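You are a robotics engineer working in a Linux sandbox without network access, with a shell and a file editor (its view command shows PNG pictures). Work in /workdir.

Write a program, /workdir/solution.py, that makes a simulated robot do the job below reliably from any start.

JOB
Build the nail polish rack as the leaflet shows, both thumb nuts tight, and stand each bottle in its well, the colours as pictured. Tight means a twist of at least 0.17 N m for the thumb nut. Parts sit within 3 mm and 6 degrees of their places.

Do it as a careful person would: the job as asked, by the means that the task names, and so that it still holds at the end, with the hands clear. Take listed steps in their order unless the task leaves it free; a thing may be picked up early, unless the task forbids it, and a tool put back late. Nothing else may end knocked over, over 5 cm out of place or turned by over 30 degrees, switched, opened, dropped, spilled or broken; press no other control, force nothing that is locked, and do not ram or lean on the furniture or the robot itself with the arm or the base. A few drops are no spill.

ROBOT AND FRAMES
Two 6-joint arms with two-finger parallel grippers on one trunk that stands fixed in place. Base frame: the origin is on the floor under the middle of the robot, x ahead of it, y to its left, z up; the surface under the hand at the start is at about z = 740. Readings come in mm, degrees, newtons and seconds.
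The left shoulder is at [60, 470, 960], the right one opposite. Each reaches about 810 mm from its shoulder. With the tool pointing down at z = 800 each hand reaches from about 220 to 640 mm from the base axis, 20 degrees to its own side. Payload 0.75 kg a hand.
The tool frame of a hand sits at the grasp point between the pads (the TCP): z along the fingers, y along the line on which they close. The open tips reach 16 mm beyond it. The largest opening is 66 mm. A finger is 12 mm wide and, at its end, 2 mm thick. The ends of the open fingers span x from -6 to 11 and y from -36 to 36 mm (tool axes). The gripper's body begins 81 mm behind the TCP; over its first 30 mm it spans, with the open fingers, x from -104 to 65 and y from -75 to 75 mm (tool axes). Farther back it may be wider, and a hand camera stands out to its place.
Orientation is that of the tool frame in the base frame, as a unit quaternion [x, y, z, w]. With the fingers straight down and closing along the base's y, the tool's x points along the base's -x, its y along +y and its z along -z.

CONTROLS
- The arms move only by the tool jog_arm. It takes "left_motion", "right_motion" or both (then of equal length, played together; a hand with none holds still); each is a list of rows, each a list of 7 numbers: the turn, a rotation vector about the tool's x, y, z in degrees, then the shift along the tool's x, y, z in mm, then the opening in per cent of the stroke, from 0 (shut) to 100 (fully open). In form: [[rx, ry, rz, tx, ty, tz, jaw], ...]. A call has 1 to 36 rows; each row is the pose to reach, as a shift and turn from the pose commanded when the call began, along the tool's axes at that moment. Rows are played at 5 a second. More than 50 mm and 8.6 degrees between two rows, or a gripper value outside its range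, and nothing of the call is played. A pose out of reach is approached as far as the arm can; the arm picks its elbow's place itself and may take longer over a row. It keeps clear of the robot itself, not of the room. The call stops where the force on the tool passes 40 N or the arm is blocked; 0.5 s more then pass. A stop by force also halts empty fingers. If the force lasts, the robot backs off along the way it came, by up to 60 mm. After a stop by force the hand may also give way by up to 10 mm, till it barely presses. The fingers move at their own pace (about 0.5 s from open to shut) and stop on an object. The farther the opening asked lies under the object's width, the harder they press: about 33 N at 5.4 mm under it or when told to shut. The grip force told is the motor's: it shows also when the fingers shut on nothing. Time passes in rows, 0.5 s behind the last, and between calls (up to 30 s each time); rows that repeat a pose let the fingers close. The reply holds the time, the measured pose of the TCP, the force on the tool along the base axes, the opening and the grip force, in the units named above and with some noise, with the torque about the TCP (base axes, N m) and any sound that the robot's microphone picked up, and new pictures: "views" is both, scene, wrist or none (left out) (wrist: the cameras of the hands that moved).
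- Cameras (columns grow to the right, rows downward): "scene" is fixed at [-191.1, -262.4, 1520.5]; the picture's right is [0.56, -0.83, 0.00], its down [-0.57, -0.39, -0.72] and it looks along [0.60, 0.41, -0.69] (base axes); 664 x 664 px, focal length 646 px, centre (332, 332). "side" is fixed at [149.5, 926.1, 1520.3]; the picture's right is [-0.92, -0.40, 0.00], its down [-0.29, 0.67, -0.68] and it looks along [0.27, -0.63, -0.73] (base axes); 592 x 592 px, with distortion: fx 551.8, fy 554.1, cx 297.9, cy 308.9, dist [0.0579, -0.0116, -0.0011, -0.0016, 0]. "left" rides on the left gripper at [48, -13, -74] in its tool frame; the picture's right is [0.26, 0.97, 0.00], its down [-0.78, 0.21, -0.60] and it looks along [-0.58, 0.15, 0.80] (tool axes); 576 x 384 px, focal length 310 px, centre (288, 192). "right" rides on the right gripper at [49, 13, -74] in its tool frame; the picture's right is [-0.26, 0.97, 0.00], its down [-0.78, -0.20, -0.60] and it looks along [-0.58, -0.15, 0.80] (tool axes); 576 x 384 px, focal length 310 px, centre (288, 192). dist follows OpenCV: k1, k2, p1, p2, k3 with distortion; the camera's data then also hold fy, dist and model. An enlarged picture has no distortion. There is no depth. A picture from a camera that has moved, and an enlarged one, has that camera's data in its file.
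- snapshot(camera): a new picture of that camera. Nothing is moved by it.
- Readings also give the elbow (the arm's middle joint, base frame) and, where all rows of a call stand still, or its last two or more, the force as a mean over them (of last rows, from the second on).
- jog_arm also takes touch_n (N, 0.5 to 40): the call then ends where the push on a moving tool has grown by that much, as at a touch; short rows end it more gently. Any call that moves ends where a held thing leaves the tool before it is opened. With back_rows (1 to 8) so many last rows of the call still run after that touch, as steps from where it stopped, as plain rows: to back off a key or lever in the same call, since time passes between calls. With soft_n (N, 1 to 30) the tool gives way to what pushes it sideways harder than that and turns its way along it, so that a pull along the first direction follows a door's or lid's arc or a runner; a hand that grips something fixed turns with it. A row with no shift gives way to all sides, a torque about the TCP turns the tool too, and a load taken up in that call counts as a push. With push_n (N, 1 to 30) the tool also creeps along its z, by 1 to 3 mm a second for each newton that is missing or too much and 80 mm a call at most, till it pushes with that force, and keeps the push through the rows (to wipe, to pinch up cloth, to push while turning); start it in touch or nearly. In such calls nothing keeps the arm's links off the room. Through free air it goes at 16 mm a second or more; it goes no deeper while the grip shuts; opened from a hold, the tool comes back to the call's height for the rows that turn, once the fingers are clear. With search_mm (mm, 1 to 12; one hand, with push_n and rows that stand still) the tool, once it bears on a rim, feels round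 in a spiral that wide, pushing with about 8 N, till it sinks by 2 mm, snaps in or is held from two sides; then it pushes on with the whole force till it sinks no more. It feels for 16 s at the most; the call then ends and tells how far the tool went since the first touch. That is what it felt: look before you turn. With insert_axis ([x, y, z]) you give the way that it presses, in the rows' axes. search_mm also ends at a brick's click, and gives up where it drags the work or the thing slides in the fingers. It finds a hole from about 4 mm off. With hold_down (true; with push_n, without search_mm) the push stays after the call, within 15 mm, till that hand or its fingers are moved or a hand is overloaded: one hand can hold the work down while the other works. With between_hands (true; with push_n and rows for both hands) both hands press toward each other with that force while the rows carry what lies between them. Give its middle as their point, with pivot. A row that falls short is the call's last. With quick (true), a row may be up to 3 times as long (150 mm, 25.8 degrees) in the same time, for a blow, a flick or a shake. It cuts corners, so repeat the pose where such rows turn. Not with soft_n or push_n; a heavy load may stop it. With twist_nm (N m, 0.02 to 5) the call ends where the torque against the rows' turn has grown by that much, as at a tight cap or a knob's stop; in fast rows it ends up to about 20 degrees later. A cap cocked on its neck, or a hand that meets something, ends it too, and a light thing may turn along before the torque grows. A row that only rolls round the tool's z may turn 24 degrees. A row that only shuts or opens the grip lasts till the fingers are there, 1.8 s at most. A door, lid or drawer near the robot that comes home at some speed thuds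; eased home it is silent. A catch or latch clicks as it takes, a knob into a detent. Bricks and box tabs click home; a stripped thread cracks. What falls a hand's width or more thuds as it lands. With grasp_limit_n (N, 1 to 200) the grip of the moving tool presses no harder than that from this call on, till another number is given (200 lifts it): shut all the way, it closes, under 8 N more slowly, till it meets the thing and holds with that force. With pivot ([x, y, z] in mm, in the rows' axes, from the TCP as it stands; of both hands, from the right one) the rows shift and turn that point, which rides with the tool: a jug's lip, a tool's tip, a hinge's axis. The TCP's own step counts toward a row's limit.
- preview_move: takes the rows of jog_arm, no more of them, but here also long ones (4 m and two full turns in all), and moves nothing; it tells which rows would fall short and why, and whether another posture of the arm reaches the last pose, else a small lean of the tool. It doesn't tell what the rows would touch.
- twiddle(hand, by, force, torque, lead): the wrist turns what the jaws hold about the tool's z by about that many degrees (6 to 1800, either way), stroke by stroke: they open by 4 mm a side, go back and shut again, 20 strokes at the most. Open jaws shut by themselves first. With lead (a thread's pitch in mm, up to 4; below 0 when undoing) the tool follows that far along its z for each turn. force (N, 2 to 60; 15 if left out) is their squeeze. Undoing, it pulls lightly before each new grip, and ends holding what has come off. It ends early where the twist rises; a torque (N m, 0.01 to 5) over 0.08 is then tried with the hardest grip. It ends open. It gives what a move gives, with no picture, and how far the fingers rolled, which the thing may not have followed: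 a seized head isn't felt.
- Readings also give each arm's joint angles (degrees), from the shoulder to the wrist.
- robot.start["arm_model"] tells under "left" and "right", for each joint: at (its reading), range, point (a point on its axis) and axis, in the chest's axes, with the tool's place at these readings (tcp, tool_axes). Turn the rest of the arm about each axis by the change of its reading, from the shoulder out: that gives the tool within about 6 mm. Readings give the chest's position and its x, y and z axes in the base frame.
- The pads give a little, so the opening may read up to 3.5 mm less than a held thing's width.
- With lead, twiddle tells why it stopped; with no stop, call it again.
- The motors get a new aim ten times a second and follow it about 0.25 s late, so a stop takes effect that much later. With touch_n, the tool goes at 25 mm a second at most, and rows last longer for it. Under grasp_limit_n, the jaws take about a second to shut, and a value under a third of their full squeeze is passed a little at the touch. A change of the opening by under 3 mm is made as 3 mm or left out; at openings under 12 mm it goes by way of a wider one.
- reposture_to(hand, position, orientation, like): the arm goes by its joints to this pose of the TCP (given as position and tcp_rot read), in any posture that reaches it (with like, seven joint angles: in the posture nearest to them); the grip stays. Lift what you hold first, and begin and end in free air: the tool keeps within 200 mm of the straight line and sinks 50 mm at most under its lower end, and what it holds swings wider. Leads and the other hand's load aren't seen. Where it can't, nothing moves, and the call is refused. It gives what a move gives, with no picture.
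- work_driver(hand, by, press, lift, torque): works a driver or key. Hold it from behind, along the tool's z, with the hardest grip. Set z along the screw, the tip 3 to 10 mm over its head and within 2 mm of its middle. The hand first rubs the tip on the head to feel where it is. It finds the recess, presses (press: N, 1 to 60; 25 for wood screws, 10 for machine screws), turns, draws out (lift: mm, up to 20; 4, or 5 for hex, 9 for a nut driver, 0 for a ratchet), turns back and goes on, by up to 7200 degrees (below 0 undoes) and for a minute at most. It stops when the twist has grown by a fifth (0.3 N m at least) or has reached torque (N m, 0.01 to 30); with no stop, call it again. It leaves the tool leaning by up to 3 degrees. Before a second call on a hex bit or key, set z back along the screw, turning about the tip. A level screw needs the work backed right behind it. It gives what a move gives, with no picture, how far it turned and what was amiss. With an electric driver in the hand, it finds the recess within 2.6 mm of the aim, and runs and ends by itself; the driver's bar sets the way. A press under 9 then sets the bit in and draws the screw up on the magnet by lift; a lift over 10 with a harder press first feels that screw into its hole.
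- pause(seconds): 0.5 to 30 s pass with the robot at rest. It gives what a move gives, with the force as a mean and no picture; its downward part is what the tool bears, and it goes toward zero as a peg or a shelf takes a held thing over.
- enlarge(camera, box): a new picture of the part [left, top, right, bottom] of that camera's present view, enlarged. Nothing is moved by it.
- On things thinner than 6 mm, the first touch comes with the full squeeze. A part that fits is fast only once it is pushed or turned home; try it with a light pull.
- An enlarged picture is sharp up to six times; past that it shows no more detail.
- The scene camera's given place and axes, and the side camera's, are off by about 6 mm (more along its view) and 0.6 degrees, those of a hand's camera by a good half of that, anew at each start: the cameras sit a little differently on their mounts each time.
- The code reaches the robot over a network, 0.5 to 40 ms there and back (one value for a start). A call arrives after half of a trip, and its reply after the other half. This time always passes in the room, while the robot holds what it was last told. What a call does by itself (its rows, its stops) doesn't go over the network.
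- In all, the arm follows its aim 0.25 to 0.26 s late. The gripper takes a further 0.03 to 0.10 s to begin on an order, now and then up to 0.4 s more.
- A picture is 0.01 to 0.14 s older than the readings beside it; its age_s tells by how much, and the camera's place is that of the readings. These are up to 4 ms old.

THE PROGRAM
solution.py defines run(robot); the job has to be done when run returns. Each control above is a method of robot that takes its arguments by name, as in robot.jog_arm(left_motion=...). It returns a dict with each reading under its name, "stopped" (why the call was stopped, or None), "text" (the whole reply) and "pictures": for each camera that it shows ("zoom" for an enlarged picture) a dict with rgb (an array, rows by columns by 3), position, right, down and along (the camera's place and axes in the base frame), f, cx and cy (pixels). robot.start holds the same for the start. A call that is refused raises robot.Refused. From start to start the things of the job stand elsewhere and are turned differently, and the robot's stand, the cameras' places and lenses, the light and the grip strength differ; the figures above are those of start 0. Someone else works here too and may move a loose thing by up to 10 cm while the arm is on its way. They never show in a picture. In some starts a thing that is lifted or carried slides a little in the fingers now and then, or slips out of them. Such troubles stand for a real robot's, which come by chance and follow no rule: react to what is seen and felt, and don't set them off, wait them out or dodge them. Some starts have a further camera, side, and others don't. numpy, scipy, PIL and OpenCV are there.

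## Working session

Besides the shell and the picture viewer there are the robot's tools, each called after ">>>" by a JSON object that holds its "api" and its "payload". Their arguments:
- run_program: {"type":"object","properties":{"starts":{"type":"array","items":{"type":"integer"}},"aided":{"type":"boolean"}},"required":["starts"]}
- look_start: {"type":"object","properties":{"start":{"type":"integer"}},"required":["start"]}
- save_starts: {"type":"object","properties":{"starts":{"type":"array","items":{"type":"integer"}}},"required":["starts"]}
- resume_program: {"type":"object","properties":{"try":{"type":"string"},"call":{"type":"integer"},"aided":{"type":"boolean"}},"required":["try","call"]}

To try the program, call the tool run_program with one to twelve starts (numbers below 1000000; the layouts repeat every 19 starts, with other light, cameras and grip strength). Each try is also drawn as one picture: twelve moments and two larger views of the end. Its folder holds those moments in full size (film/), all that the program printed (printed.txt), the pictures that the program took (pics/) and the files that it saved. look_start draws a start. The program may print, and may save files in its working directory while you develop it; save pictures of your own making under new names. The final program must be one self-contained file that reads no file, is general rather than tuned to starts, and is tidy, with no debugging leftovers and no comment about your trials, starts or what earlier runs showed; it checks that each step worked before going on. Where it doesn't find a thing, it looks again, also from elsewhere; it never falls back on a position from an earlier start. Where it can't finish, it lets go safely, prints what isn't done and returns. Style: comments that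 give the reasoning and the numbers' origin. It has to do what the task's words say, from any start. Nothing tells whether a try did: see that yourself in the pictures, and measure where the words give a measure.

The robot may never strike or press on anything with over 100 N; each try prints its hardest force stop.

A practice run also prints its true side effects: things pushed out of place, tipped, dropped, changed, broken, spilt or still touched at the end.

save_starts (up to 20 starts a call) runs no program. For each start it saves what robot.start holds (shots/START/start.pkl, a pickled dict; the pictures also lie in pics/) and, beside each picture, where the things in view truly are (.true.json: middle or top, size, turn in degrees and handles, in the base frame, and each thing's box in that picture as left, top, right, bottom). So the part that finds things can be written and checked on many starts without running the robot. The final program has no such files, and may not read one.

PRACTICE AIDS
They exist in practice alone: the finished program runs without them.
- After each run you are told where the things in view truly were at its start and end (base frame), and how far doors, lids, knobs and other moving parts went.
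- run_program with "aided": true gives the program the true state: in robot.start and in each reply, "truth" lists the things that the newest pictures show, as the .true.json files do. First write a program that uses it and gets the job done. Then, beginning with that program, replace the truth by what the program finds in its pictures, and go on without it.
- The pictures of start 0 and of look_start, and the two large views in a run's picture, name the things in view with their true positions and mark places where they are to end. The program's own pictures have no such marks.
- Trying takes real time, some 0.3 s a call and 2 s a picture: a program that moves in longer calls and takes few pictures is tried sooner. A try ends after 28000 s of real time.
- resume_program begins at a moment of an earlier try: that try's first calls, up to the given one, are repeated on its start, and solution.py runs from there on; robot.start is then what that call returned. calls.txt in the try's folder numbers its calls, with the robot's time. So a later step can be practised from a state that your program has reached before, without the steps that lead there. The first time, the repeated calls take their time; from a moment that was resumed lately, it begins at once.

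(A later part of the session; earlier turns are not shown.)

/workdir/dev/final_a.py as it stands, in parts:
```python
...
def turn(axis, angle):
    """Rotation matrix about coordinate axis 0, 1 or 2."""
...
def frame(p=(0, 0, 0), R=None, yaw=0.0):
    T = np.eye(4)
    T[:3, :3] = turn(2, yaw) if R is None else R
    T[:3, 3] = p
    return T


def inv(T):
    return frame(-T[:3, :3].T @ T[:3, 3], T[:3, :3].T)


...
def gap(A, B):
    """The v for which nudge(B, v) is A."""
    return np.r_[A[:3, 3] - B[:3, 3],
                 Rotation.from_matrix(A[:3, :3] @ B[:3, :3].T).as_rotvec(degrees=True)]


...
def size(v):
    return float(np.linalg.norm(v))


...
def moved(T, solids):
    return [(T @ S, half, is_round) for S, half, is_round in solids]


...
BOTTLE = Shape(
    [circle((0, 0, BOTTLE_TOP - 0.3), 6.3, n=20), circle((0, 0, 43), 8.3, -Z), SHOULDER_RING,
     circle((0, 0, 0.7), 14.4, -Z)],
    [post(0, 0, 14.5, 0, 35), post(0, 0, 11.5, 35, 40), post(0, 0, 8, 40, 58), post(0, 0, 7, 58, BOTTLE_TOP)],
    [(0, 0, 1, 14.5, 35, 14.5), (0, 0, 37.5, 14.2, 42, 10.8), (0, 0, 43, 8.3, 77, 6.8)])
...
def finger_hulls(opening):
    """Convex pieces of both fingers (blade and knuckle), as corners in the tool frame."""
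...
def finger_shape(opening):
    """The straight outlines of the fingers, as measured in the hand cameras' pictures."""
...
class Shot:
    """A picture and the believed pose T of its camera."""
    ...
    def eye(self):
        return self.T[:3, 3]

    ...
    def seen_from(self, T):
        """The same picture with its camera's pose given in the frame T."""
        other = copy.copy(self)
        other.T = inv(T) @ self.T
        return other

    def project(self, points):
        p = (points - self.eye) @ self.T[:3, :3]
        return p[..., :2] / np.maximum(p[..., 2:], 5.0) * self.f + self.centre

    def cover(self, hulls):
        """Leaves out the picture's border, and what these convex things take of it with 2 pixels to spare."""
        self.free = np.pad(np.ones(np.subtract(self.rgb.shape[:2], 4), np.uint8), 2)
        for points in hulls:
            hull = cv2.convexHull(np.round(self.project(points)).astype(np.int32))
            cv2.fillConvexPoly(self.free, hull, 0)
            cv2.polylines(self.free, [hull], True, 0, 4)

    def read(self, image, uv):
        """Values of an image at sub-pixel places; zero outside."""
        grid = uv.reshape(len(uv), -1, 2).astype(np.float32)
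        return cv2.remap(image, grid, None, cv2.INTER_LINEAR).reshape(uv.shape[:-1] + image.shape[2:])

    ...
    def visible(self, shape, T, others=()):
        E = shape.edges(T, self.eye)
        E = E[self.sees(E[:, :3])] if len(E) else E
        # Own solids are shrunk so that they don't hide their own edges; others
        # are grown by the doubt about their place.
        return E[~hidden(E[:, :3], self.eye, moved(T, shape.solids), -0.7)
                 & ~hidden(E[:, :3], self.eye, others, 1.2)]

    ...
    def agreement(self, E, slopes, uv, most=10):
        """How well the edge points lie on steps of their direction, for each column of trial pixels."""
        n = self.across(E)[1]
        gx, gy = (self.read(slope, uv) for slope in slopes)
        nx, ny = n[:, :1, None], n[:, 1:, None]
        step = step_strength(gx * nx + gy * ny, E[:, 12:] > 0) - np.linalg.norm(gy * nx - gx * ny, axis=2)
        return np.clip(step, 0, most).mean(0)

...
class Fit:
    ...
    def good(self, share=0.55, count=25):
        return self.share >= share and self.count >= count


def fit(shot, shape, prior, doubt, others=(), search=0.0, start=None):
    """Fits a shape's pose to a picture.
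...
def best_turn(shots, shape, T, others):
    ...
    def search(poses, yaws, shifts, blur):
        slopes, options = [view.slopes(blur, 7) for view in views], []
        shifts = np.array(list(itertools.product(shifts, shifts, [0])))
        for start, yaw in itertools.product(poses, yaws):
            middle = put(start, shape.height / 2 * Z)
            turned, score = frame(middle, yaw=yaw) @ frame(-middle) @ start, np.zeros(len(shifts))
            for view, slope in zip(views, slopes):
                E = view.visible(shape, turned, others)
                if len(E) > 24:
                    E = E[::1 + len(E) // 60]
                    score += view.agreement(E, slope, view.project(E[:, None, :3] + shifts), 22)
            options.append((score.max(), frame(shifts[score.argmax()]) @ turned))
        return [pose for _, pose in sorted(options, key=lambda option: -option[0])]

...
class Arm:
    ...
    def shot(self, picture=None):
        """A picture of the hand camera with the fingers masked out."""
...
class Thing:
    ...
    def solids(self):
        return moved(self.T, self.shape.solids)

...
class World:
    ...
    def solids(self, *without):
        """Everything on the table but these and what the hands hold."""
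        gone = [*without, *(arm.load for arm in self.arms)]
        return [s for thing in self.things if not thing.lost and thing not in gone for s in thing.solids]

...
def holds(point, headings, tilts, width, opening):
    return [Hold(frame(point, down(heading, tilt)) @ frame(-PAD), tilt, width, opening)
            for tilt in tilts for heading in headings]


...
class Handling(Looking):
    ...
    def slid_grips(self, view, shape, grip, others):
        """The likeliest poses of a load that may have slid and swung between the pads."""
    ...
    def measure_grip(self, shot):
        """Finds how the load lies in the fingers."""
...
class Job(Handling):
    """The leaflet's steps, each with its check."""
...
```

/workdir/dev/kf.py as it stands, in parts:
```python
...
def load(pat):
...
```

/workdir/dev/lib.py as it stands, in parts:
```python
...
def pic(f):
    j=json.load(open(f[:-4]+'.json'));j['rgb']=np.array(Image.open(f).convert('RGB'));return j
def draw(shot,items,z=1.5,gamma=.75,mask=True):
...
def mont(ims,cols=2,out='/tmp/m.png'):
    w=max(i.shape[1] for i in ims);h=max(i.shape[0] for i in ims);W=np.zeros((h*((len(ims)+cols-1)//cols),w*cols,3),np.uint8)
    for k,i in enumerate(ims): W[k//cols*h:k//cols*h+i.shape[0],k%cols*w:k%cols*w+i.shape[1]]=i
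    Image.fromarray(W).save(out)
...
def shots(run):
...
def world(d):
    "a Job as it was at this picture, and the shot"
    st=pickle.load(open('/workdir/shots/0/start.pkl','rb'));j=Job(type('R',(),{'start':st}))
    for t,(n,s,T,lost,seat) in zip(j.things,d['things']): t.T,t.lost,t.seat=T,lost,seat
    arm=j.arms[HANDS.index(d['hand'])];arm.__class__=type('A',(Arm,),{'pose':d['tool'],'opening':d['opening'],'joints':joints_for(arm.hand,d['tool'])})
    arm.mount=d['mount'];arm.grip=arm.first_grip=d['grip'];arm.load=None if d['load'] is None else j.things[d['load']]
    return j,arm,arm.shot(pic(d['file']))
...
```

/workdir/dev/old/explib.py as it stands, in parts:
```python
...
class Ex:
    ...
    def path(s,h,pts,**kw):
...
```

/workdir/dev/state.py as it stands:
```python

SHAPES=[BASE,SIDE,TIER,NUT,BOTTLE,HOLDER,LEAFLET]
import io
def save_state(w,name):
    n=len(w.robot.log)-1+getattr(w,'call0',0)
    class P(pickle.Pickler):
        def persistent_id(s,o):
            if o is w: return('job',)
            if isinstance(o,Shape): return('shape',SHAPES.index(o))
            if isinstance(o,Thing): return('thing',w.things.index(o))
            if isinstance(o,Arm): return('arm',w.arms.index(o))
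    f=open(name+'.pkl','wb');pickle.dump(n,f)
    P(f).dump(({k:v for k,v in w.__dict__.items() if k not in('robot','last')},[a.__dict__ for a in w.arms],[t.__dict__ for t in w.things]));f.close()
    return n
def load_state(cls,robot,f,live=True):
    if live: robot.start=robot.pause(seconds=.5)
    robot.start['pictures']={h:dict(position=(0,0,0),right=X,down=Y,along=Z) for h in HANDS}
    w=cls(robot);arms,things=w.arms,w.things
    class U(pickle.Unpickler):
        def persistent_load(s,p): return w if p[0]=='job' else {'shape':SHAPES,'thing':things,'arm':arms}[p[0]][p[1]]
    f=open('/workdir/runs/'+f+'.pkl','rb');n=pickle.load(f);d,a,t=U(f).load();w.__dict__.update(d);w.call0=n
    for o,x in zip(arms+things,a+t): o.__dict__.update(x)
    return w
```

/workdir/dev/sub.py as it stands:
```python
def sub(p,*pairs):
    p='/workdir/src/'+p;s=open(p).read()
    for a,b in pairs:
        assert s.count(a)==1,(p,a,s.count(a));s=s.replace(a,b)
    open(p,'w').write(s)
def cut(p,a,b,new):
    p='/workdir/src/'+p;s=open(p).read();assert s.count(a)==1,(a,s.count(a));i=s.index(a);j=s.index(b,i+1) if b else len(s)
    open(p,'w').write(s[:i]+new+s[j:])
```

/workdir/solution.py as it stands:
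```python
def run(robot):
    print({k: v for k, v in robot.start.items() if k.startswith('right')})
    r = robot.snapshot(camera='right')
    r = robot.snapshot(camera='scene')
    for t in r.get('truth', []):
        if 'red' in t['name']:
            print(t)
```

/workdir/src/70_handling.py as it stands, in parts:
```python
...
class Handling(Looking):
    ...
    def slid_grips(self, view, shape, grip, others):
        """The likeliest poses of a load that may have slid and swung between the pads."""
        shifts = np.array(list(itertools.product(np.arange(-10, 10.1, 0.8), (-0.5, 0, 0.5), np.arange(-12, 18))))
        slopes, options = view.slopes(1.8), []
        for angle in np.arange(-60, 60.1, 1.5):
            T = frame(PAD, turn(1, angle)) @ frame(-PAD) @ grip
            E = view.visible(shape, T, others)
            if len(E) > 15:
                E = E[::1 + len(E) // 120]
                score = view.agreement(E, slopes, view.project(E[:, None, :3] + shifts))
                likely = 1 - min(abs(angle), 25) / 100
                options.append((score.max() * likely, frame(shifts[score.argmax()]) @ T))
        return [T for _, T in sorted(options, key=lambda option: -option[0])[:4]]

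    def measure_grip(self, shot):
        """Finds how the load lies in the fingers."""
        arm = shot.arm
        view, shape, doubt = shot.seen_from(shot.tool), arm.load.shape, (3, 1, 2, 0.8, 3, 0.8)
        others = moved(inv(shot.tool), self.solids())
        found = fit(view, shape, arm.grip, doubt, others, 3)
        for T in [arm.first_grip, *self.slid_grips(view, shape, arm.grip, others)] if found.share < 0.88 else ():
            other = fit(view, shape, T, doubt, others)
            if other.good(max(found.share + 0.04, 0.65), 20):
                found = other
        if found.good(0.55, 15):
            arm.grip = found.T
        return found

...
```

>>> {"api": "resume_program", "payload": {"try": "038_start151", "call": 815, "aided": true}}

```text
start 151: the program ran to its end; ended at 1838 s after 2 calls; force stops 0; side effects: rack yellow on the floor; rack red is still touched; picture: runs/039_start151/film.png
truly, at the start (base frame, mm): rack base middle [502.0, 0.0, 751.0], turned -90.0 degrees; stepped rack side middle [557.0, 242.0, 804.0], turned -101.0 degrees; rack tier middle [632.0, 410.0, 749.0], turned 87.0 degrees; stepped rack side middle [544.0, 177.0, 804.0], turned -101.0 degrees; rack tier middle [495.0, 458.0, 749.0], turned 94.0 degrees; red nail polish middle [656.0, -72.0, 779.0], turned -73.0 degrees; pink nail polish middle [589.0, -289.0, 779.0], turned -39.0 degrees; white nail polish middle [355.0, 78.0, 779.0], turned 162.0 degrees; orange nail polish middle [495.0, -358.0, 779.0], turned -178.0 degrees; yellow nail polish middle [295.0, -242.0, 779.0], turned -17.0 degrees; green nail polish middle [486.0, -234.0, 779.0], turned -13.0 degrees; blue nail polish middle [390.0, -353.0, 779.0],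 turned 37.0 degrees; purple nail polish middle [542.0, -189.0, 779.0], turned 155.0 degrees; black nail polish middle [651.0, -11.0, 779.0], turned 177.0 degrees; thumb nut middle [312.0, 166.0, 746.0], turned -8.0 degrees; thumb nut middle [334.0, -9.0, 746.0], turned -69.0 degrees
truly, at the end (base frame, mm): rack base middle [342.0, 130.0, 751.0], turned -91.0 degrees; stepped rack side middle [365.0, 225.0, 808.0], turned -91.0 degrees; rack tier middle [388.0, 129.0, 847.0], turned 89.0 degrees; stepped rack side middle [362.0, 35.0, 808.0], turned -91.0 degrees; rack tier middle [339.0, 130.0, 801.0], turned 89.0 degrees; red nail polish middle [360.0, -51.0, 780.0], turned 51.0 degrees; pink nail polish middle [589.0, -289.0, 779.0], turned -39.0 degrees; white nail polish middle [452.0, 294.0, 779.0], turned -168.0 degrees; orange nail polish middle [341.0, 180.0, 839.0], turned -88.0 degrees; yellow nail polish middle [451.0, 27.0, 15.0], turned -123.0 degrees; green nail polish middle [339.0, 80.0, 839.0], turned 1.0 degrees; blue nail polish middle [388.0, 179.0, 885.0], turned 111.0 degrees; purple nail polish middle [389.0, 129.0, 885.0], turned -146.0 degrees; black nail polish middle [388.0, 78.0, 885.0], turned -34.0 degrees; thumb nut middle [386.0, 35.0, 862.0], turned -176.0 degrees; thumb nut middle [389.0, 224.0, 862.0], turned -65.0 degrees
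{'right_position': [358.2, -46.1, 810.5], 'right_tcp_rot': [0.879, -0.252, -0.387, -0.119], 'right_contact_force': [-3.5, -2.5, -0.4], 'right_ft_torque': [0.05, -0.04, -0.06], 'right_opening': 14.0, 'right_gripper_force': 33.1, 'right_joint angles': [39.1, 54.5, 0.0, 63.5, 45.2, 83.3, -123.3], 'right_elbow': [276.0, -294.1, 1085.9], "right joints allow a turn about the tool's z of": [290.0, -50.0]}
{'name': 'red nail polish', 'centre': [360.0, -51.0, 780.0], 'size': [29.0, 29.0, 78.0], 'yaw': 51.0, 'tilt': 29, 'foot_top_z': [738.0, 823.0]}
```

>>> {"api": "resume_program", "payload": {"try": "038_start151", "call": 817, "aided": true}}

```text
start 151: the program ran to its end; ended at 1841 s after 2 calls; force stops 0; side effects: rack yellow on the floor; picture: runs/040_start151/film.png
truly, at the start (base frame, mm): rack base middle [502.0, 0.0, 751.0], turned -90.0 degrees; stepped rack side middle [557.0, 242.0, 804.0], turned -101.0 degrees; rack tier middle [632.0, 410.0, 749.0], turned 87.0 degrees; stepped rack side middle [544.0, 177.0, 804.0], turned -101.0 degrees; rack tier middle [495.0, 458.0, 749.0], turned 94.0 degrees; red nail polish middle [656.0, -72.0, 779.0], turned -73.0 degrees; pink nail polish middle [589.0, -289.0, 779.0], turned -39.0 degrees; white nail polish middle [355.0, 78.0, 779.0], turned 162.0 degrees; orange nail polish middle [495.0, -358.0, 779.0], turned -178.0 degrees; yellow nail polish middle [295.0, -242.0, 779.0], turned -17.0 degrees; green nail polish middle [486.0, -234.0, 779.0], turned -13.0 degrees; blue nail polish middle [390.0, -353.0, 779.0], turned 37.0 degrees; purple nail polish middle [542.0, -189.0, 779.0], turned 155.0 degrees; black nail polish middle [651.0, -11.0, 779.0], turned 177.0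 degrees; thumb nut middle [312.0, 166.0, 746.0], turned -8.0 degrees; thumb nut middle [334.0, -9.0, 746.0], turned -69.0 degrees
truly, at the end (base frame, mm): rack base middle [342.0, 130.0, 751.0], turned -91.0 degrees; stepped rack side middle [365.0, 225.0, 808.0], turned -91.0 degrees; rack tier middle [388.0, 129.0, 847.0], turned 89.0 degrees; stepped rack side middle [362.0, 35.0, 808.0], turned -91.0 degrees; rack tier middle [339.0, 130.0, 801.0], turned 89.0 degrees; red nail polish middle [335.0, -37.0, 755.0], turned 61.0 degrees; pink nail polish middle [589.0, -289.0, 779.0], turned -39.0 degrees; white nail polish middle [452.0, 294.0, 779.0], turned -168.0 degrees; orange nail polish middle [341.0, 180.0, 839.0], turned -88.0 degrees; green nail polish middle [339.0, 80.0, 839.0], turned 1.0 degrees; blue nail polish middle [388.0, 179.0, 885.0], turned 111.0 degrees; purple nail polish middle [389.0, 129.0, 885.0], turned -146.0 degrees; black nail polish middle [388.0, 78.0, 885.0], turned -34.0 degrees; thumb nut middle [386.0, 35.0, 862.0], turned -176.0 degrees; thumb nut middle [389.0, 224.0, 862.0], turned -65.0 degrees; slotted rest middle [550.0, 210.0, 749.0], turned -102.0 degrees
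{'right_position': [357.8, -46.9, 852.5], 'right_tcp_rot': [0.879, -0.25, -0.387, -0.119], 'right_contact_force': [3.1, 3.0, -2.7], 'right_mean force': [2.42, 2.28, -2.76], 'right_ft_torque': [0.0, -0.1, -0.06], 'right_opening': 28.0, 'right_gripper_force': 0.0, 'right_joint angles': [39.1, 50.1, 0.0, 63.4, 44.8, 86.6, -120.3], 'right_elbow': [267.8, -301.1, 1107.0], "right joints allow a turn about the tool's z of": [290.0, -50.0]}
{'name': 'red nail polish', 'centre': [335.0, -37.0, 755.0], 'size': [29.0, 29.0, 78.0], 'yaw': 61.0, 'tilt': 90, 'foot_top_z': [737.0, 772.0]}
```

```bash
cd /workdir; cp dev/final_a.py solution.py; ls runs/039_start151/pics; cat > /tmp/t.py <<'E'
exec(open('dev/lib.py').read())
st=pickle.load(open('shots/0/start.pkl','rb'));j=Job(type('R',(),{'start':st}));arm=j.right
ims=[]
fs=['runs/038_start151/pics/873_right.png']+sorted(glob.glob('runs/039_start151/pics/*right.png'))[-1:]
# mount from the fingers
for f in fs:
    p=pic(f);shot=Shot(p,arm.mount);shot.tool=np.eye(4);shot.opening=14.0;shot.arm=arm
    shape,doubt=finger_shape(14.0),(3,3,4,.4,.4,.4)
    starts=[fit(shot,shape,shot.tool,doubt,search=10,start=frame(d*shot.T[:3,2])).T for d in range(-15,16,5)]
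    fo=max((fit(shot,shape,shot.tool,doubt,start=T) for T in starts),key=lambda f:f.contrast);print('fingers',fo.share,gap(fo.T,np.eye(4)))
    view=Shot(p,inv(fo.T)@arm.mount);view.cover(finger_hulls(14.0))
    grip=inv(holds((0,0,62),[0],[46],14,40)[0].tool)
    doubt=(3,1,2,.8,3,.8)
    found=fit(view,BOTTLE,grip,doubt,(),3);print(found.share,found.count,gap(found.T,grip))
    for T in j.slid_grips(view,BOTTLE,grip,()):
        o=fit(view,BOTTLE,T,doubt,());print('  alt',o.share,o.count,gap(o.T,grip))
    ims+=[draw(view,[(BOTTLE,grip)],mask=False),draw(view,[(BOTTLE,found.T)],mask=False)]
mont(ims,2)
E
python3 /tmp/t.py
```

```text
878_right.json
878_right.png
879_scene.json
879_scene.png
fingers 0.782608695652174 [ 6.33 -0.83 -2.31  0.15 -0.34 -0.39]
0.36764705882352944 25 [ 0.26  0.06 -1.17  0.49 -0.38 -0.5 ]
  alt 0.48214285714285715 27 [  7.34  -0.09 -16.81   0.46   4.55  -0.52]
  alt 0.5 28 [  6.47   0.17 -15.91   0.2    3.11  -0.22]
  alt 0.509090909090909 28 [  7.5   -0.09 -16.98   0.49   4.84  -0.54]
  alt 0.43636363636363634 24 [  8.34  -0.13 -18.03   0.37   9.92  -0.47]
fingers 0.7971014492753623 [ 6.32 -0.88 -2.25  0.2  -0.37 -0.41]
0.3142857142857143 22 [ 0.69 -0.34 -1.84  0.09  1.83 -0.1 ]
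  alt 0.4727272727272727 26 [  8.39   0.09 -12.6    0.13   9.34  -0.16]
  alt 0.5 28 [  7.95  -0.01 -12.06   0.22   8.54  -0.27]
  alt 0.5535714285714286 31 [ 12.12   0.13 -17.76   0.05  15.96  -0.07]
  alt 0.5892857142857143 33 [ 12.57   0.17 -18.37   0.01  17.    -0.01]
```

View /tmp/m.png

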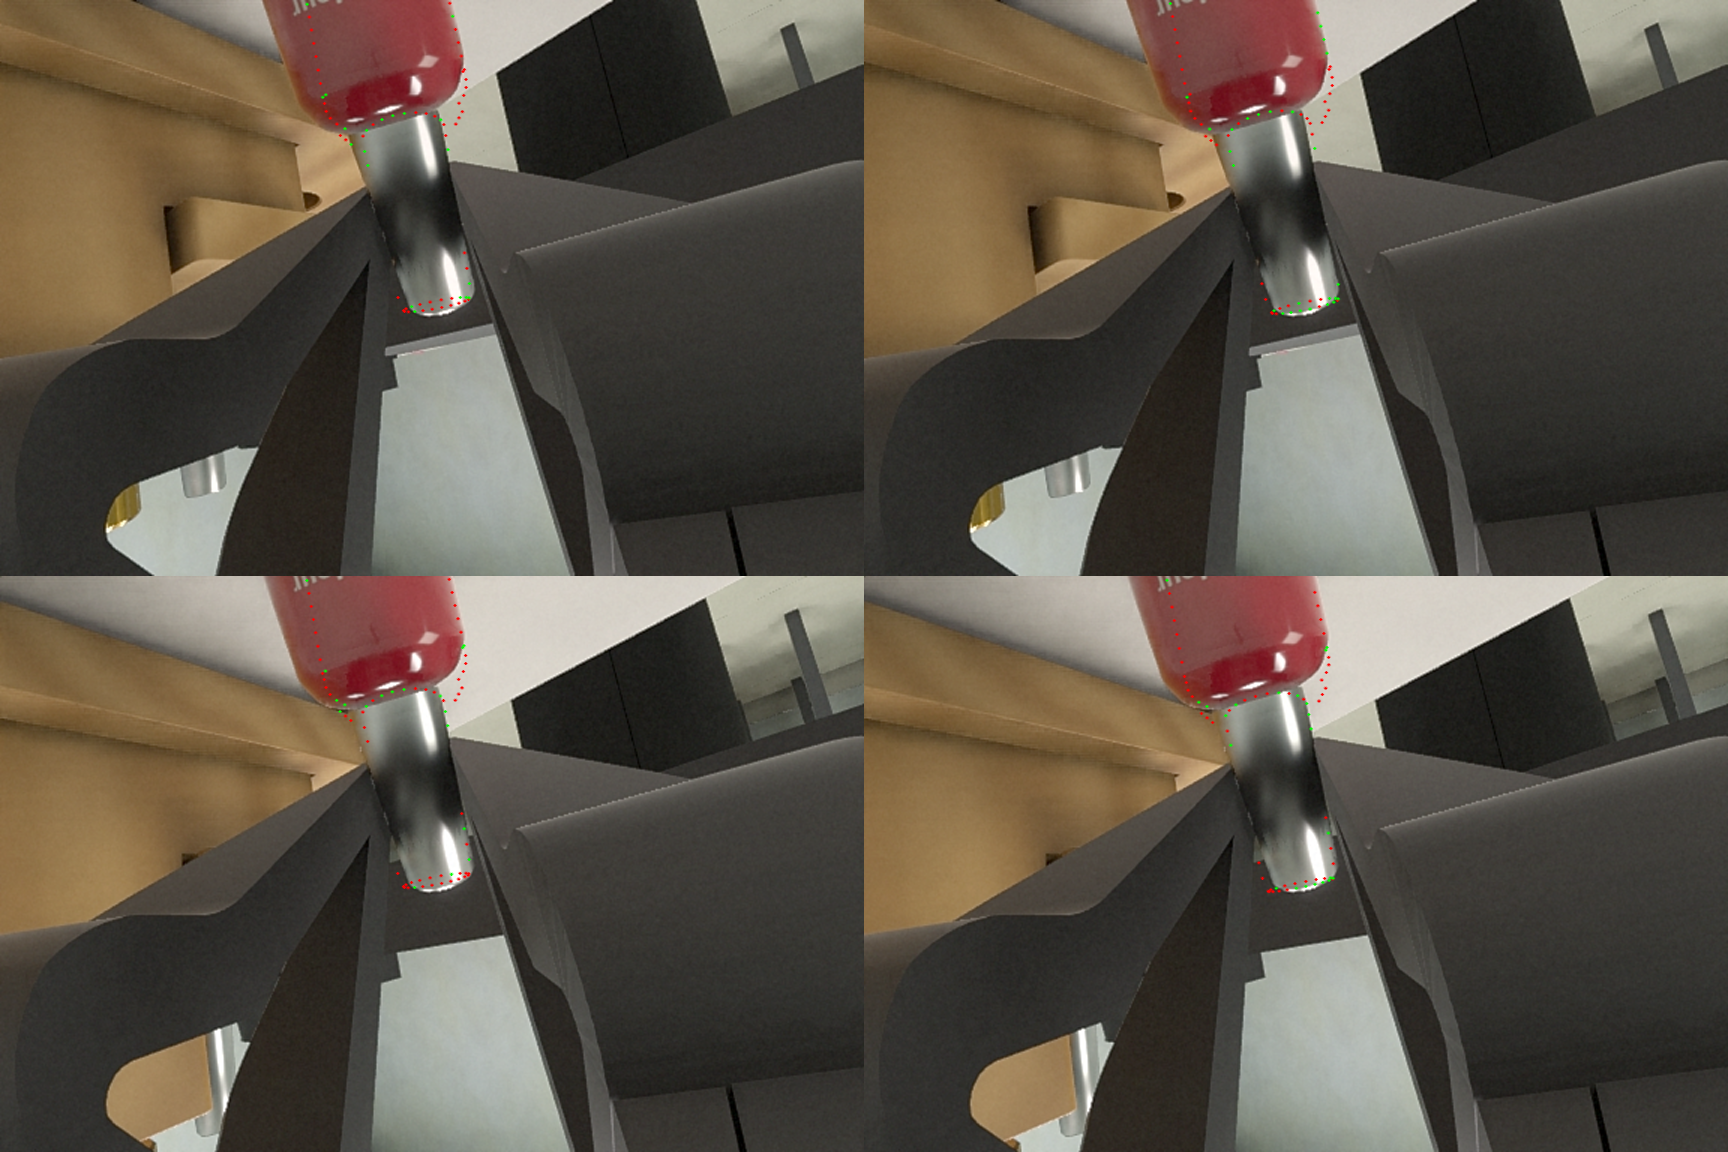

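```bash
cd /workdir; cat > /tmp/t.py <<'E'
exec(open('dev/lib.py').read())
st=pickle.load(open('shots/0/start.pkl','rb'));j=Job(type('R',(),{'start':st}));arm=j.right
ims=[]
f='runs/038_start151/pics/873_right.png'
p=pic(f);shot=Shot(p,arm.mount);shot.tool=np.eye(4);shot.opening=14.0;shot.arm=arm
shape,doubt=finger_shape(14.0),(3,3,4,.4,.4,.4)
starts=[fit(shot,shape,shot.tool,doubt,search=10,start=frame(d*shot.T[:3,2])).T for d in range(-15,16,5)]
fo=max((fit(shot,shape,shot.tool,doubt,start=T) for T in starts),key=lambda f:f.contrast)
view=Shot(p,inv(fo.T)@arm.mount);view.cover(finger_hulls(14.0))
grip=inv(holds((0,0,62),[0],[46],14,40)[0].tool)
doubt=(3,1,2,.8,3,.8)
shifts = np.array(list(itertools.product(np.arange(-10, 10.1, 0.8), (-0.5, 0, 0.5), np.arange(-12, 18))))
slopes=view.slopes(1.8);res=[]
for a in np.arange(-45,46,4.5):
    T=frame(PAD,turn(1,a))@frame(-PAD)@grip;E=view.visible(BOTTLE,T,())
    sc=view.agreement(E,slopes,view.project(E[:,None,:3]+shifts));T2=frame(shifts[sc.argmax()])@T
    o=fit(view,BOTTLE,T2,doubt);print(a,len(E),round(sc.max(),2),shifts[sc.argmax()],round(o.share,2),o.count,round(o.contrast,1),put(inv(o.T),PAD),gap(o.T,grip)[4].round(1));res.append((a,o))
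for a,o in res:
    if a in(18,27,31.5,-27): ims.append(draw(view,[(BOTTLE,o.T)],mask=False))
mont(ims,2)
E
python3 /tmp/t.py
```

```text
-45.0 75 4.52 [-10.   -0.5   6. ] 0.39 31 7.8 [-9.49 -0.33 69.02] -46.3
-40.5 78 4.27 [-2.8  0.5  0. ] 0.33 26 7.0 [-1.77 -1.3  60.44] -41.7
-36.0 81 4.23 [-2.8  0.5  1. ] 0.28 23 6.0 [-2.94 -0.64 62.27] -35.8
-31.5 81 4.16 [-1.2  0.5  1. ] 0.32 26 7.4 [-0.64 -0.8  60.68] -33.1
-27.0 82 4.13 [2.8 0.5 0. ] 0.37 29 8.3 [ 2.98 -0.19 62.51] -28.0
-22.5 82 4.57 [1.2 0.5 4. ] 0.37 31 7.7 [-1.25  0.31 66.19] -21.7
-18.0 80 4.57 [-0.4  0.5  7. ] 0.36 30 8.3 [-3.67 -0.53 66.64] -17.8
-13.5 80 4.63 [-6.  -0.5  6. ] 0.4 32 8.7 [-10.74   0.89  64.63] -12.1
-9.0 77 4.8 [  3.6   0.5 -11. ] 0.32 23 10.2 [10.06 -0.46 54.63] -11.2
-4.5 73 5.46 [  2.8   0.  -12. ] 0.44 30 12.8 [ 9.31 -0.65 55.25] -1.5
0.0 70 6.42 [  2.8   0.5 -12. ] 0.47 27 16.0 [ 8.99 -0.63 56.25] 2.7
4.5 69 7.68 [  3.6   0.5 -12. ] 0.48 27 15.7 [12.72 -0.6  56.79] 4.6
9.0 57 7.54 [  2.    0.5 -10. ] 0.44 24 14.6 [ 8.93 -0.47 57.88] 9.9
13.5 55 7.22 [ 2.  0. -6.] 0.5 28 14.9 [ 4.6  -0.14 61.83] 15.1
18.0 55 7.81 [0.4 0.  0. ] 0.55 30 16.7 [ 3.54 -0.14 62.2 ] 16.0
22.5 55 7.75 [ 1.2  0.  -3. ] 0.78 40 27.1 [ 1.64 -0.37 62.03] 26.3
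27.0 53 7.66 [ 0.4 -0.5 -1. ] 0.83 43 29.1 [ 1.88 -0.41 62.23] 27.8
31.5 58 7.39 [ 2.   0.5 -2. ] 0.75 38 26.7 [ 2.36 -0.49 62.49] 29.5
36.0 57 5.97 [ 2.8  0.5 -5. ] 0.53 34 16.8 [ 4.85 -0.86 63.75] 35.0
40.5 49 6.55 [ 4.4  0.5 -7. ] 0.62 30 18.8 [ 7.58 -1.05 65.8 ] 40.0
45.0 49 5.74 [ 0.4  0.  10. ] 0.54 27 13.6 [-10.55   0.02  62.44] 45.5
```

View /tmp/m.png

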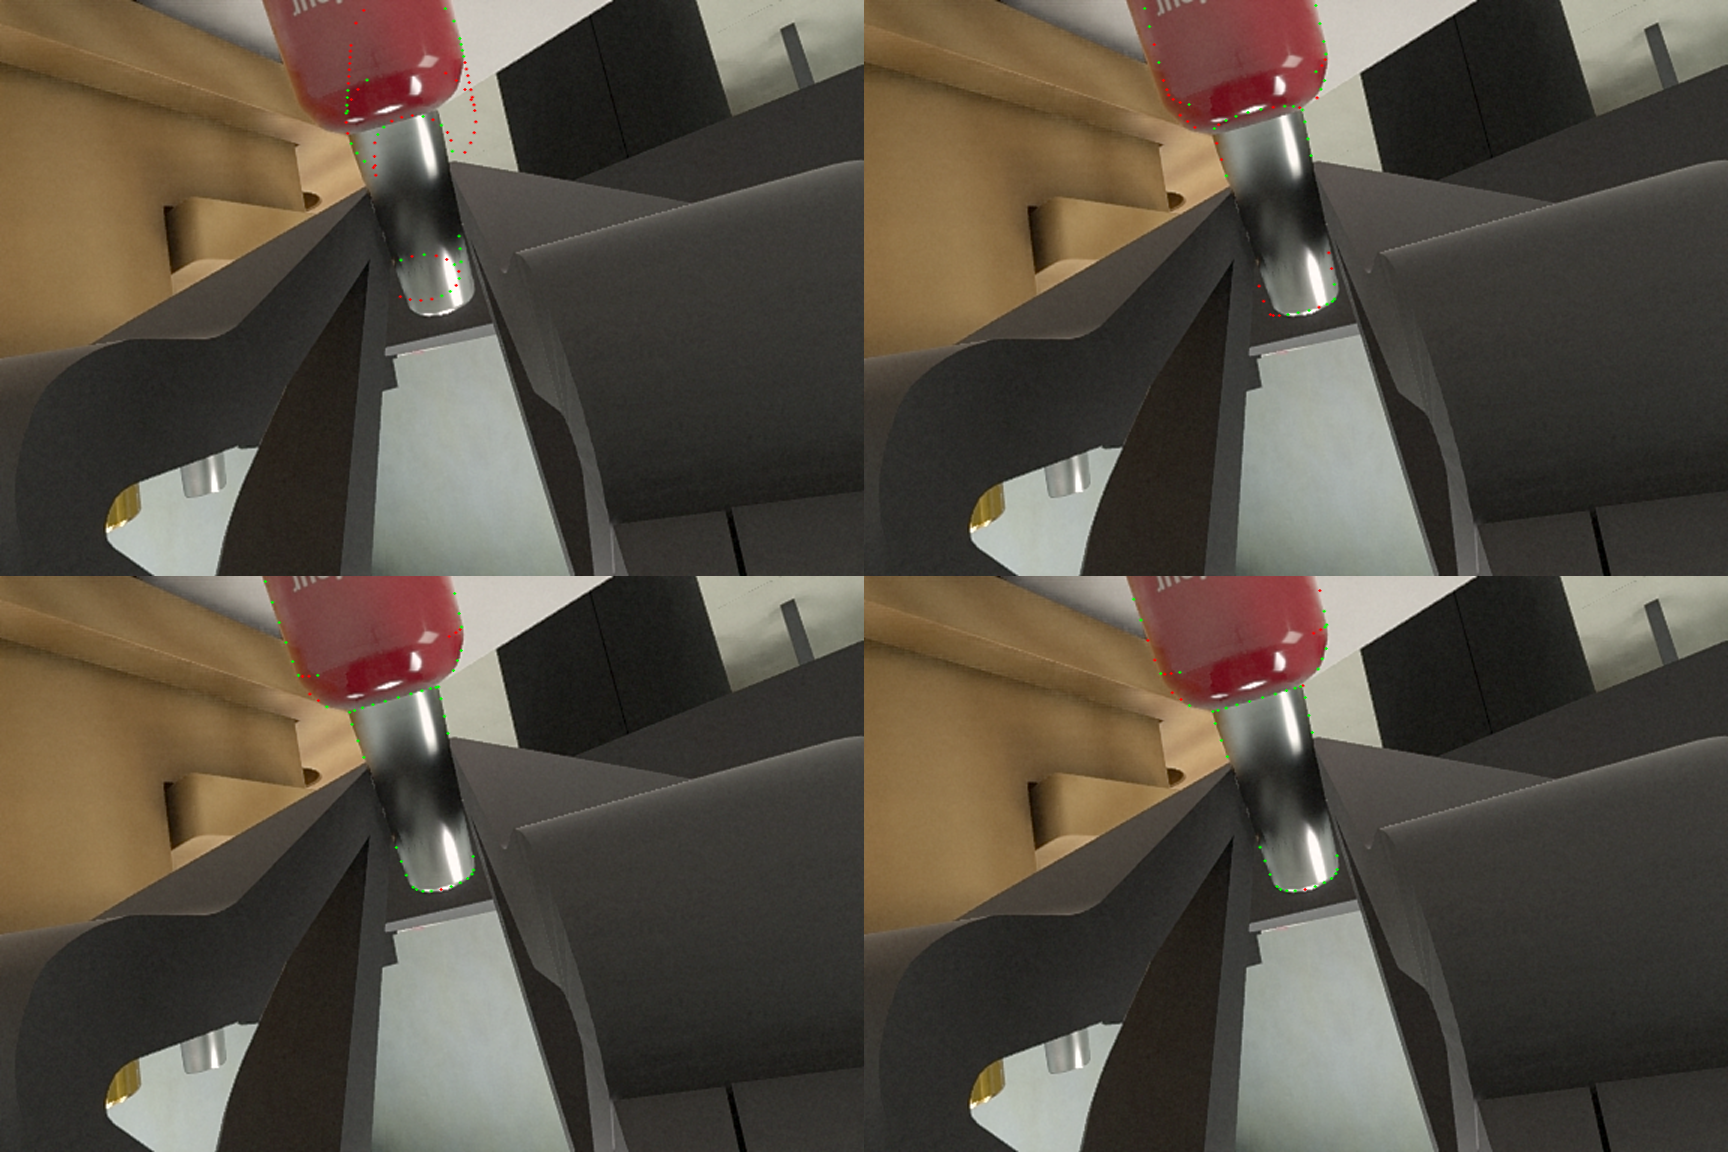

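```bash
cd /workdir; cat dev/replay.py; sed -n 58,80p dev/lib.py; ls runs | tr '\n' ' '; cat runs/03[4567]*/log.txt | grep '^ *grip' | awk '{b=int($2*20)/20; h[b]++} END{for(k in h) print k,h[k]}' | sort -n; cat dev/plan.py
```

```text
# replays the pictures of a recorded run: moves are ignored, each snapshot gives the next recorded one
exec(open('/workdir/dev/lib.py').read());sys.path.insert(0,'/workdir/dev');from lay import truth
import time
class Out(Exception): pass
class Replay:
    Refused=KeyError
    def __init__(s,run):
        s.dir=glob.glob(f'/workdir/runs/{run}*')[0];log=pickle.load(open(s.dir+'/log.pkl','rb'));s.n=int(s.dir.split('start')[-1])
        s.start=dict(log[0][2]);s.start['pictures']=s.start['pics'];s.snaps=[];last=None
        for k,(n,a,d,_) in enumerate(log):
            if 'left_position' in d: last=d
            if n=='snapshot' and a['camera'] in HANDS: s.snaps.append((k,a['camera'],last))
        s.files={h:sorted(glob.glob(s.dir+f'/pics/*_{h}.png'),key=lambda f:int(os.path.basename(f).split('_')[0]))[1:] for h in HANDS}
        s.used={h:0 for h in HANDS};s.k=0
class RJob(Job):
    def go(s,arm,goal):
        r=s.robot
        if r.k>=len(r.snaps): raise Out
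        s.last=r.snaps[r.k][2]
    def call(s,name,**a):
        r=s.robot;k,h,last=r.snaps[r.k];assert name=='snapshot' and a['camera']==h,(name,a,h,k)
        f=r.files[h][r.used[h]];r.used[h]+=1;r.k+=1;s.last=last
        return {'pictures':{h:pic(f)}}
    def find_holder(s,shots): s.shots=shots;Job.find_holder(s,shots)
def report(j,n):
    tr=truth(n%19);o=[]
    for p in j.parts:
        nm={'side':'stepped rack side','tier':'rack tier'}.get(p.name,p.name.replace('bottle','nail polish'))
        e=None if p.lost else min(size(p.T[:2,3]-x['centre'][:2]) for x in tr if x['name']==nm)
        if e is None or e>11: o.append(p.name+' '+('LOST' if p.lost else f'{e:.0f}'))
    return o
def cached(run):
    "the job after the calibration of the survey, with its shots"
    f=f'/tmp/sv_{run}.pkl'
    j=RJob(Replay(run))
    if not os.path.exists(f):
        j.find_parts=lambda *a:None;j.survey();del j.find_parts
        pickle.dump(([(s.rgb,s.f,s.centre,s.T,s.free,s.tool,s.arm.hand) for s in j.shots],j.base.T,[(a.offsets,a.mount) for a in j.arms]),open(f,'wb'))
        j=RJob(Replay(run))
    S,B,A=pickle.load(open(f,'rb'));j.base.found(B);j.shots=[]
    for a,(o,m) in zip(j.arms,A): a.offsets,a.mount=o,m
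    for rgb,ff,c,T,free,tool,h in S:
        s=Shot(dict(rgb=rgb,f=ff,cx=c[0]+.5,cy=c[1]+.5),T);s.free=free;s.tool=tool;s.arm=j.arms[HANDS.index(h)];j.shots.append(s)
    return j
def finds(j):
    shots=j.shots
    j.table=find_table(shots,j.base.T);j.find_holder(shots);j.find_parts(shots,TIER);j.leaflet.found(find_leaflet(shots,j.base.T,j.solids()))
    for sh in (BOTTLE,NUT): j.find_parts(shots,sh)
if __name__=='__main__' and sys.argv[0].endswith('replay.py'):
    for run in sys.argv[1:]:
        t=time.time();j=cached(run);finds(j);T=j.table[0][0]
        print(run,j.robot.n%19,f'{time.time()-t:.0f}s',put(T,(-450,0,0))[:2],j.leaflet.T[:2,3],report(j,j.robot.n),flush=True)
    "a Job as it was at this picture, and the shot"
    st=pickle.load(open('/workdir/shots/0/start.pkl','rb'));j=Job(type('R',(),{'start':st}))
    for t,(n,s,T,lost,seat) in zip(j.things,d['things']): t.T,t.lost,t.seat=T,lost,seat
    arm=j.arms[HANDS.index(d['hand'])];arm.__class__=type('A',(Arm,),{'pose':d['tool'],'opening':d['opening'],'joints':joints_for(arm.hand,d['tool'])})
    arm.mount=d['mount'];arm.grip=arm.first_grip=d['grip'];arm.load=None if d['load'] is None else j.things[d['load']]
    return j,arm,arm.shot(pic(d['file']))
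import re
def state(run,name,call=None):
    import traceback
    exec(open('/workdir/dev/state.py').read(),globals())
    run=os.path.basename(glob.glob(f'/workdir/runs/{run}*')[0]);st=pickle.load(open('/workdir/shots/0/start.pkl','rb'))
    j=load_state(Job,type('R',(),{'start':st}),f'{run}/{name}',False);j.log=rd(run);j.at=lambda c:setattr(j,'last',next(e[2] for e in j.log[c::-1] if 'left_position' in e[2]));j.at(j.call0 if call is None else call);return j
def scatter(p,xl,yl,title='',W=290,H=190,gy=.5):
    im=np.full((H,W,3),255,np.uint8);P=lambda x,y:(int((x-xl[0])/(xl[1]-xl[0])*W),int(H-(y-yl[0])/(yl[1]-yl[0])*H))
    for y in np.arange(math.ceil(yl[0]/gy)*gy,yl[1],gy): cv2.line(im,P(xl[0],y),P(xl[1],y),(120,)*3 if abs(y)<1e-6 else (225,)*3)
    for x,y,c in p: cv2.circle(im,P(x,y),2,[(0,0,255),(255,0,0),(0,160,0),(0,0,0)][int(c)],-1)
    cv2.putText(im,f'{title} x{xl} y{yl}',(2,11),0,.36,(0,0,0));im[-1]=0;im[:,-1]=0;return im
002_start1 002_start16 002_start8 003_start16 004_start16 005_start16 007_start16 007_start5 008_start5 009_start5 009_start8 010_start9 011_start0 012_start0 013_start0 014_start0 015_start0 016_start0 017_start0 018_start0 019_start0 020_start0 021_start0 022_start0 023_start0 024_start0 025_start41 025_start42 025_start45 025_start46 025_start50 025_start52 026_start38 026_start41 026_start42 027_start38 027_start41 027_start42 028_start41 029_start41 030_start41 031_start58 031_start62 031_start64 031_start65 031_start67 031_start69 031_start71 031_start75 032_start58 032_start62 032_start69 032_start70 033_start78 033_start82 033_start85 033_start87 033_start89 033_start91 033_start92 033_start93 034_start62 034_start67 034_start75 034_start82 035_start62 035_start67 035_start75 035_start82 036_start62 036_start64 036_start71 036_start75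 036_start78 036_start82 037_start101 037_start103 037_start105 037_start107 037_start108 037_start110 037_start111 037_start112 037_start95 037_start96 037_start98 037_start99 038_start135 038_start138 038_start140 038_start142 038_start144 038_start147 038_start151 038_start152 038_start155 038_start160 038_start164 038_start168 039_start151 040_start151 0.3 1
0.6 3
0.65 8
0.7 32
0.75 68
0.8 148
0.85 209
0.9 189
0.95 57
1 2
# kinematic dry run of the planners on the true layouts
exec(open('/workdir/dev/lib.py').read());sys.path.insert(0,'/workdir/dev');from lay import truth
import time
EDGE={4:222,12:222};LEAF={3:(735,128,-3),4:(707,122,-10),7:(718,-40,1.5),8:(756,124,4),12:(623,58,1.5),14:(741,60,-10)}
class Dry(Job):
    def __init__(s,L,rng=None):
        st=pickle.load(open('/workdir/shots/0/start.pkl','rb'));Job.__init__(s,type('R',(),{'start':st}));s.log=[];tr=truth(L)
        for t in tr:
            n={'rack base':'base','stepped rack side':'side','rack tier':'tier'}.get(t['name'],t['name'].replace('nail polish','bottle'))
            next(x for x in s.things if x.name==n and x.lost).found(frame((*t['centre'][:2],t['foot_top_z'][0]),yaw=t['yaw']))
        sd=s.parts[:2];s.holder.found(frame((*((sd[0].T+sd[1].T)/2)[:2,3],740),sd[0].T[:3,:3]))
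        pts=np.vstack([put(t.T,outline_balls(t.shape)[:,:3]) for t in s.things if not t.lost])
        s.table=moved(frame((EDGE.get(L,min(262,pts[:,0].min()-5)),50,740)),[block(0,900,-650,720,-1e3,1e3)])
        x,y,a=LEAF.get(L,(pts[abs(pts[:,1]-50)<230,0].max()+35,50,0));s.leaflet.found(frame((x,y,740),yaw=a))
        for a in s.arms: a.practised=True
        s.B0=s.base.T
    def pick(s,arm,part,hold): arm.load,arm.grip,arm.width=part,inv(hold.tool),hold.width;s.log.append(f'{arm.hand[0].upper()}{part.name[:3]}{hold.tilt or ""}')
    def put_down(s,arm,place): arm.load.T=s.best_drop(arm,arm.load,inv(arm.grip),arm.width,place,s.solids())[1];arm.load=arm.grip=None;s.log[-1]+=f'>({place[0,3]:.0f},{place[1,3]:.0f})'
    def slide_base(s,goal):
        arm,hold,g=s.best_pinch(goal);g=g[-1];s.log.append(f'SLIDE{arm.hand[0]}{hold.tilt}({g[0,3]:.0f},{g[1,3]:.0f},{wrap(yaw_of(g)-yaw_of(s.base.T)):.0f};{apart(g,s.base.T):.0f})');s.move_rack(g)
    def do(s,step):
        arm=s.fetch(step);p=arm.load;p.seat=step.seat;p.T=s.base.T@p.seat;arm.load=arm.grip=None
    def find_lost(s): pass
if __name__=='__main__':
  for L in map(int,sys.argv[1:]):
    t=time.time();j=Dry(L)
    try:
        j.place_base()
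        for st in STEPS: j.do(st)
    except Trouble as e: j.log.append('FAIL '+str(e))
    print(L,f'{time.time()-t:.0f}s',round(stretch('left',put(j.base.T,KEY_POINTS)).max()),round(effort(j.base.T),1),len(j.log),*j.log,flush=True)
```

```bash
cd /workdir; cat > dev/swing.py <<'E'
exec(open('/workdir/dev/lib.py').read())
import time,random
def cases():
    f='/tmp/swing_cases.pkl'
    if not os.path.exists(f):
        out=[]
        for run in sorted(glob.glob('/workdir/runs/03[67]*')):
            for d in shots(os.path.basename(run)).values():
                if d['load'] is not None and 'file' in d and ('put_down' in d['by'] or 'insert' in d['by']) and 'look' not in d['by']: out.append(d)
        random.Random(1).shuffle(out);pickle.dump(out,open(f,'wb'))
    return pickle.load(open(f,'rb'))
def tilt(d): return round(math.degrees(math.acos(np.clip(-d['grip'][2,2],-1,1)))*np.sign(d['grip'][0,2]))
def test(method,ds,verbose=True):
    res=collections.Counter();t=time.time()
    for k,d in enumerate(ds):
        rng=np.random.default_rng(d['call']);j,arm,shot=world(d);ref=Job.measure_grip(j,shot)
        if ref.share<0.6: print('LOW',d['file'],ref.share);continue
        a=rng.uniform(8,40)*rng.choice([-1,1]);sh=rng.uniform(-3,3,3)*(1,0,1)
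        if arm.load.shape is not BOTTLE: a/=2
        arm.grip=arm.first_grip=frame(PAD+sh,turn(1,a))@frame(-PAD)@ref.T
        f=method(j,shot);g=gap(arm.grip,ref.T);ok=abs(g[4])<4 and size(put(arm.grip,put(inv(ref.T),PAD))-PAD)<2.5
        r='ok' if ok else 'wrong' if f.good(.55,15) else 'unsure';res[arm.load.name.split()[-1],r]+=1
        if not ok and verbose: print(r,d['file'][14:],arm.load.name,tilt(d),round(a),'ref',round(ref.share,2),round(ref.contrast),'got',round(f.share,2),round(f.contrast),f.count,round(g[4]),flush=True)
    print(sorted(res.items()),round((time.time()-t)/len(ds),2),'s')
if __name__=='__main__' and 'swing.py' in sys.argv[0]:
    C=cases();steep=[d for d in C if abs(tilt(d))>25];print(len(C),len(steep))
    test(Job.measure_grip,steep[:30]+[d for d in C if abs(tilt(d))<=25][:70])
E
timeout 550 python3 dev/swing.py
```

```text
710 18
unsure 037_start96/pics/579_right.png red bottle -10 -36 ref 0.9 26 got 0.53 10 34 -36
unsure 037_start103/pics/326_left.png thumb nut -1 -17 ref 0.92 25 got 0.52 12 26 -17
unsure 037_start112/pics/474_right.png red bottle 0 -28 ref 0.9 17 got 0.49 5 25 -28
wrong 037_start107/pics/576_right.png green bottle 0 -24 ref 0.84 25 got 0.62 11 29 -22
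wrong 036_start78/pics/690_left.png white bottle 0 -36 ref 0.83 23 got 0.85 24 66 0
unsure 037_start108/pics/210_left.png thumb nut 0 -19 ref 0.98 27 got 0.54 13 22 -19
[(('bottle', 'ok'), 53), (('bottle', 'unsure'), 2), (('bottle', 'wrong'), 2), (('nut', 'ok'), 6), (('nut', 'unsure'), 2), (('side', 'ok'), 15), (('tier', 'ok'), 8)] 3.52 s
```

```bash
cd /workdir; python3 - <<'E'
exec(open('dev/sub.py').read())
sub('70_handling.py',
('''        """The likeliest poses of a load that may have slid and swung between the pads."""''',
 '''        """Poses of a load that may have slid and swung between the pads: one for each angle, the likeliest first."""'''),
("key=lambda option: -option[0])[:4]]","key=lambda option: -option[0])]"),
("""        for T in [arm.first_grip, *self.slid_grips(view, shape, arm.grip, others)] if found.share < 0.88 else ():
            other = fit(view, shape, T, doubt, others)
""","""        # A true fit finds three quarters of the edges or more; one to a load that has swung, about half.
        rivals = [arm.first_grip, *self.slid_grips(view, shape, arm.grip, others)] if found.share < 0.88 else []
        for k, T in enumerate(rivals):
            if k > 4 and found.share > 0.75:
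                break
            other = fit(view, shape, T, doubt, others)
"""))
E
cat > /tmp/t2.py <<'E'
exec(open('/workdir/dev/swing.py').read())
n=0
for d in cases():
    j,arm,shot=world(d);g0=arm.grip
    view=shot.seen_from(shot.tool);f0=fit(view,arm.load.shape,g0,(3,1,2,.8,3,.8),moved(inv(shot.tool),j.solids()),3)
    if f0.share>.76: continue
    n+=1;f=j.measure_grip(shot);g=gap(f.T,f0.T)
    if abs(g[4])>2 or size(g[:3])>2.5 or f.share<.6: print(d['file'][14:],arm.load.name,tilt(d),round(f0.share,2),round(f0.contrast),'->',round(f.share,2),round(f.contrast),f.count,g.round(1),flush=True)
print(n)
E
(timeout 560 python3 /tmp/t2.py > /tmp/t2.out 2>&1 &) ; timeout 560 python3 dev/swing.py; cat /tmp/t2.out
```

```text
710 18
wrong 036_start78/pics/690_left.png white bottle 0 -36 ref 0.83 23 got 0.85 24 66 0
[(('bottle', 'ok'), 56), (('bottle', 'wrong'), 1), (('nut', 'ok'), 8), (('side', 'ok'), 15), (('tier', 'ok'), 8)] 4.35 s
036_start78/pics/588_left.png red bottle -1 0.75 18 -> 0.81 16 59 [-0.4 -0.  -3.3 -0.1 -1.7 -0. ]
036_start71/pics/665_right.png white bottle 0 0.73 13 -> 0.82 15 64 [-0.4 -0.4  2.6 -0.3  1.4  0. ]
036_start62/pics/138_left.png side -1 0.69 15 -> 0.84 20 101 [ 3.1 -1.  -1.7  0.8  2.9 -0.1]
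037_start112/pics/128_left.png side 0 0.55 10 -> 0.74 15 94 [ 2.1 -1.2  4.1  0.8  4.6  1.5]
037_start98/pics/693_left.png white bottle -17 0.72 23 -> 0.83 27 69 [ 1.4 -0.4  1.1  0.8  2.4 -0.2]
037_start110/pics/123_left.png side -2 0.59 12 -> 0.79 16 84 [ 2.8 -0.4 -1.6  0.1  2.7 -0.1]
037_start108/pics/126_left.png side 0 0.7 18 -> 0.82 23 98 [ 3.2 -1.1 -1.6  0.9  3.  -0. ]
036_start64/pics/537_right.png yellow bottle -31 0.65 13 -> 0.79 17 66 [ 2.4  1.1 -3.6 -0.7  2.2  0.4]
037_start111/pics/461_right.png black bottle -19 0.69 18 -> 0.75 17 63 [-2.2  0.2 -0.7 -0.  -3.3  0. ]
036_start82/pics/509_left.png green bottle 1 0.66 11 -> 0.73 13 54 [ 0.8  0.4  3.   0.1  2.5 -0. ]
037_start98/pics/216_left.png side 1 0.73 15 -> 0.79 17 98 [-2.   0.7  0.7 -0.6 -2.1  0.1]
036_start78/pics/111_left.png side 1 0.6 15 -> 0.79 19 92 [-3.7  1.9  0.2 -0.9 -2.2  0.9]
036_start64/pics/618_left.png red bottle -50 0.68 21 -> 0.75 23 44 [-1.8  0.4  0.8 -0.4 -3.5  0.5]
037_start103/pics/460_right.png black bottle 0 0.54 14 -> 0.93 29 78 [ 1.4  0.5 15.  -0.7  1.7 -0. ]
037_start96/pics/099_left.png side 1 0.62 10 -> 0.79 15 89 [-2.2  0.9  4.9 -0.1 -0.7 -0.1]
037_start103/pics/162_left.png side 0 0.47 12 -> 0.78 17 97 [ 4.8  1.4  3.8 -0.7  4.1 -0.4]
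036_start64/pics/149_left.png side -12 0.58 16 -> 0.92 25 83 [-1.2  0.6  9.5 -0.6 -2.9  0.4]
037_start98/pics/678_left.png white bottle -20 0.41 13 -> 0.77 25 62 [ 3.4  0.3 10.9 -0.4 -1.8  0.1]
036_start71/pics/211_left.png side 0 0.6 9 -> 0.89 18 93 [ 0.8  0.2  4.4  0.2  1.6 -0.1]
037_start112/pics/139_left.png side -5 0.57 12 -> 0.78 17 91 [ 6.  -0.2  1.2  0.1  3.4  0.1]
036_start62/pics/166_left.png side 0 0.72 17 -> 0.88 24 118 [ 3.1 -0.6 -1.7  0.4  2.8 -0.5]
68
```

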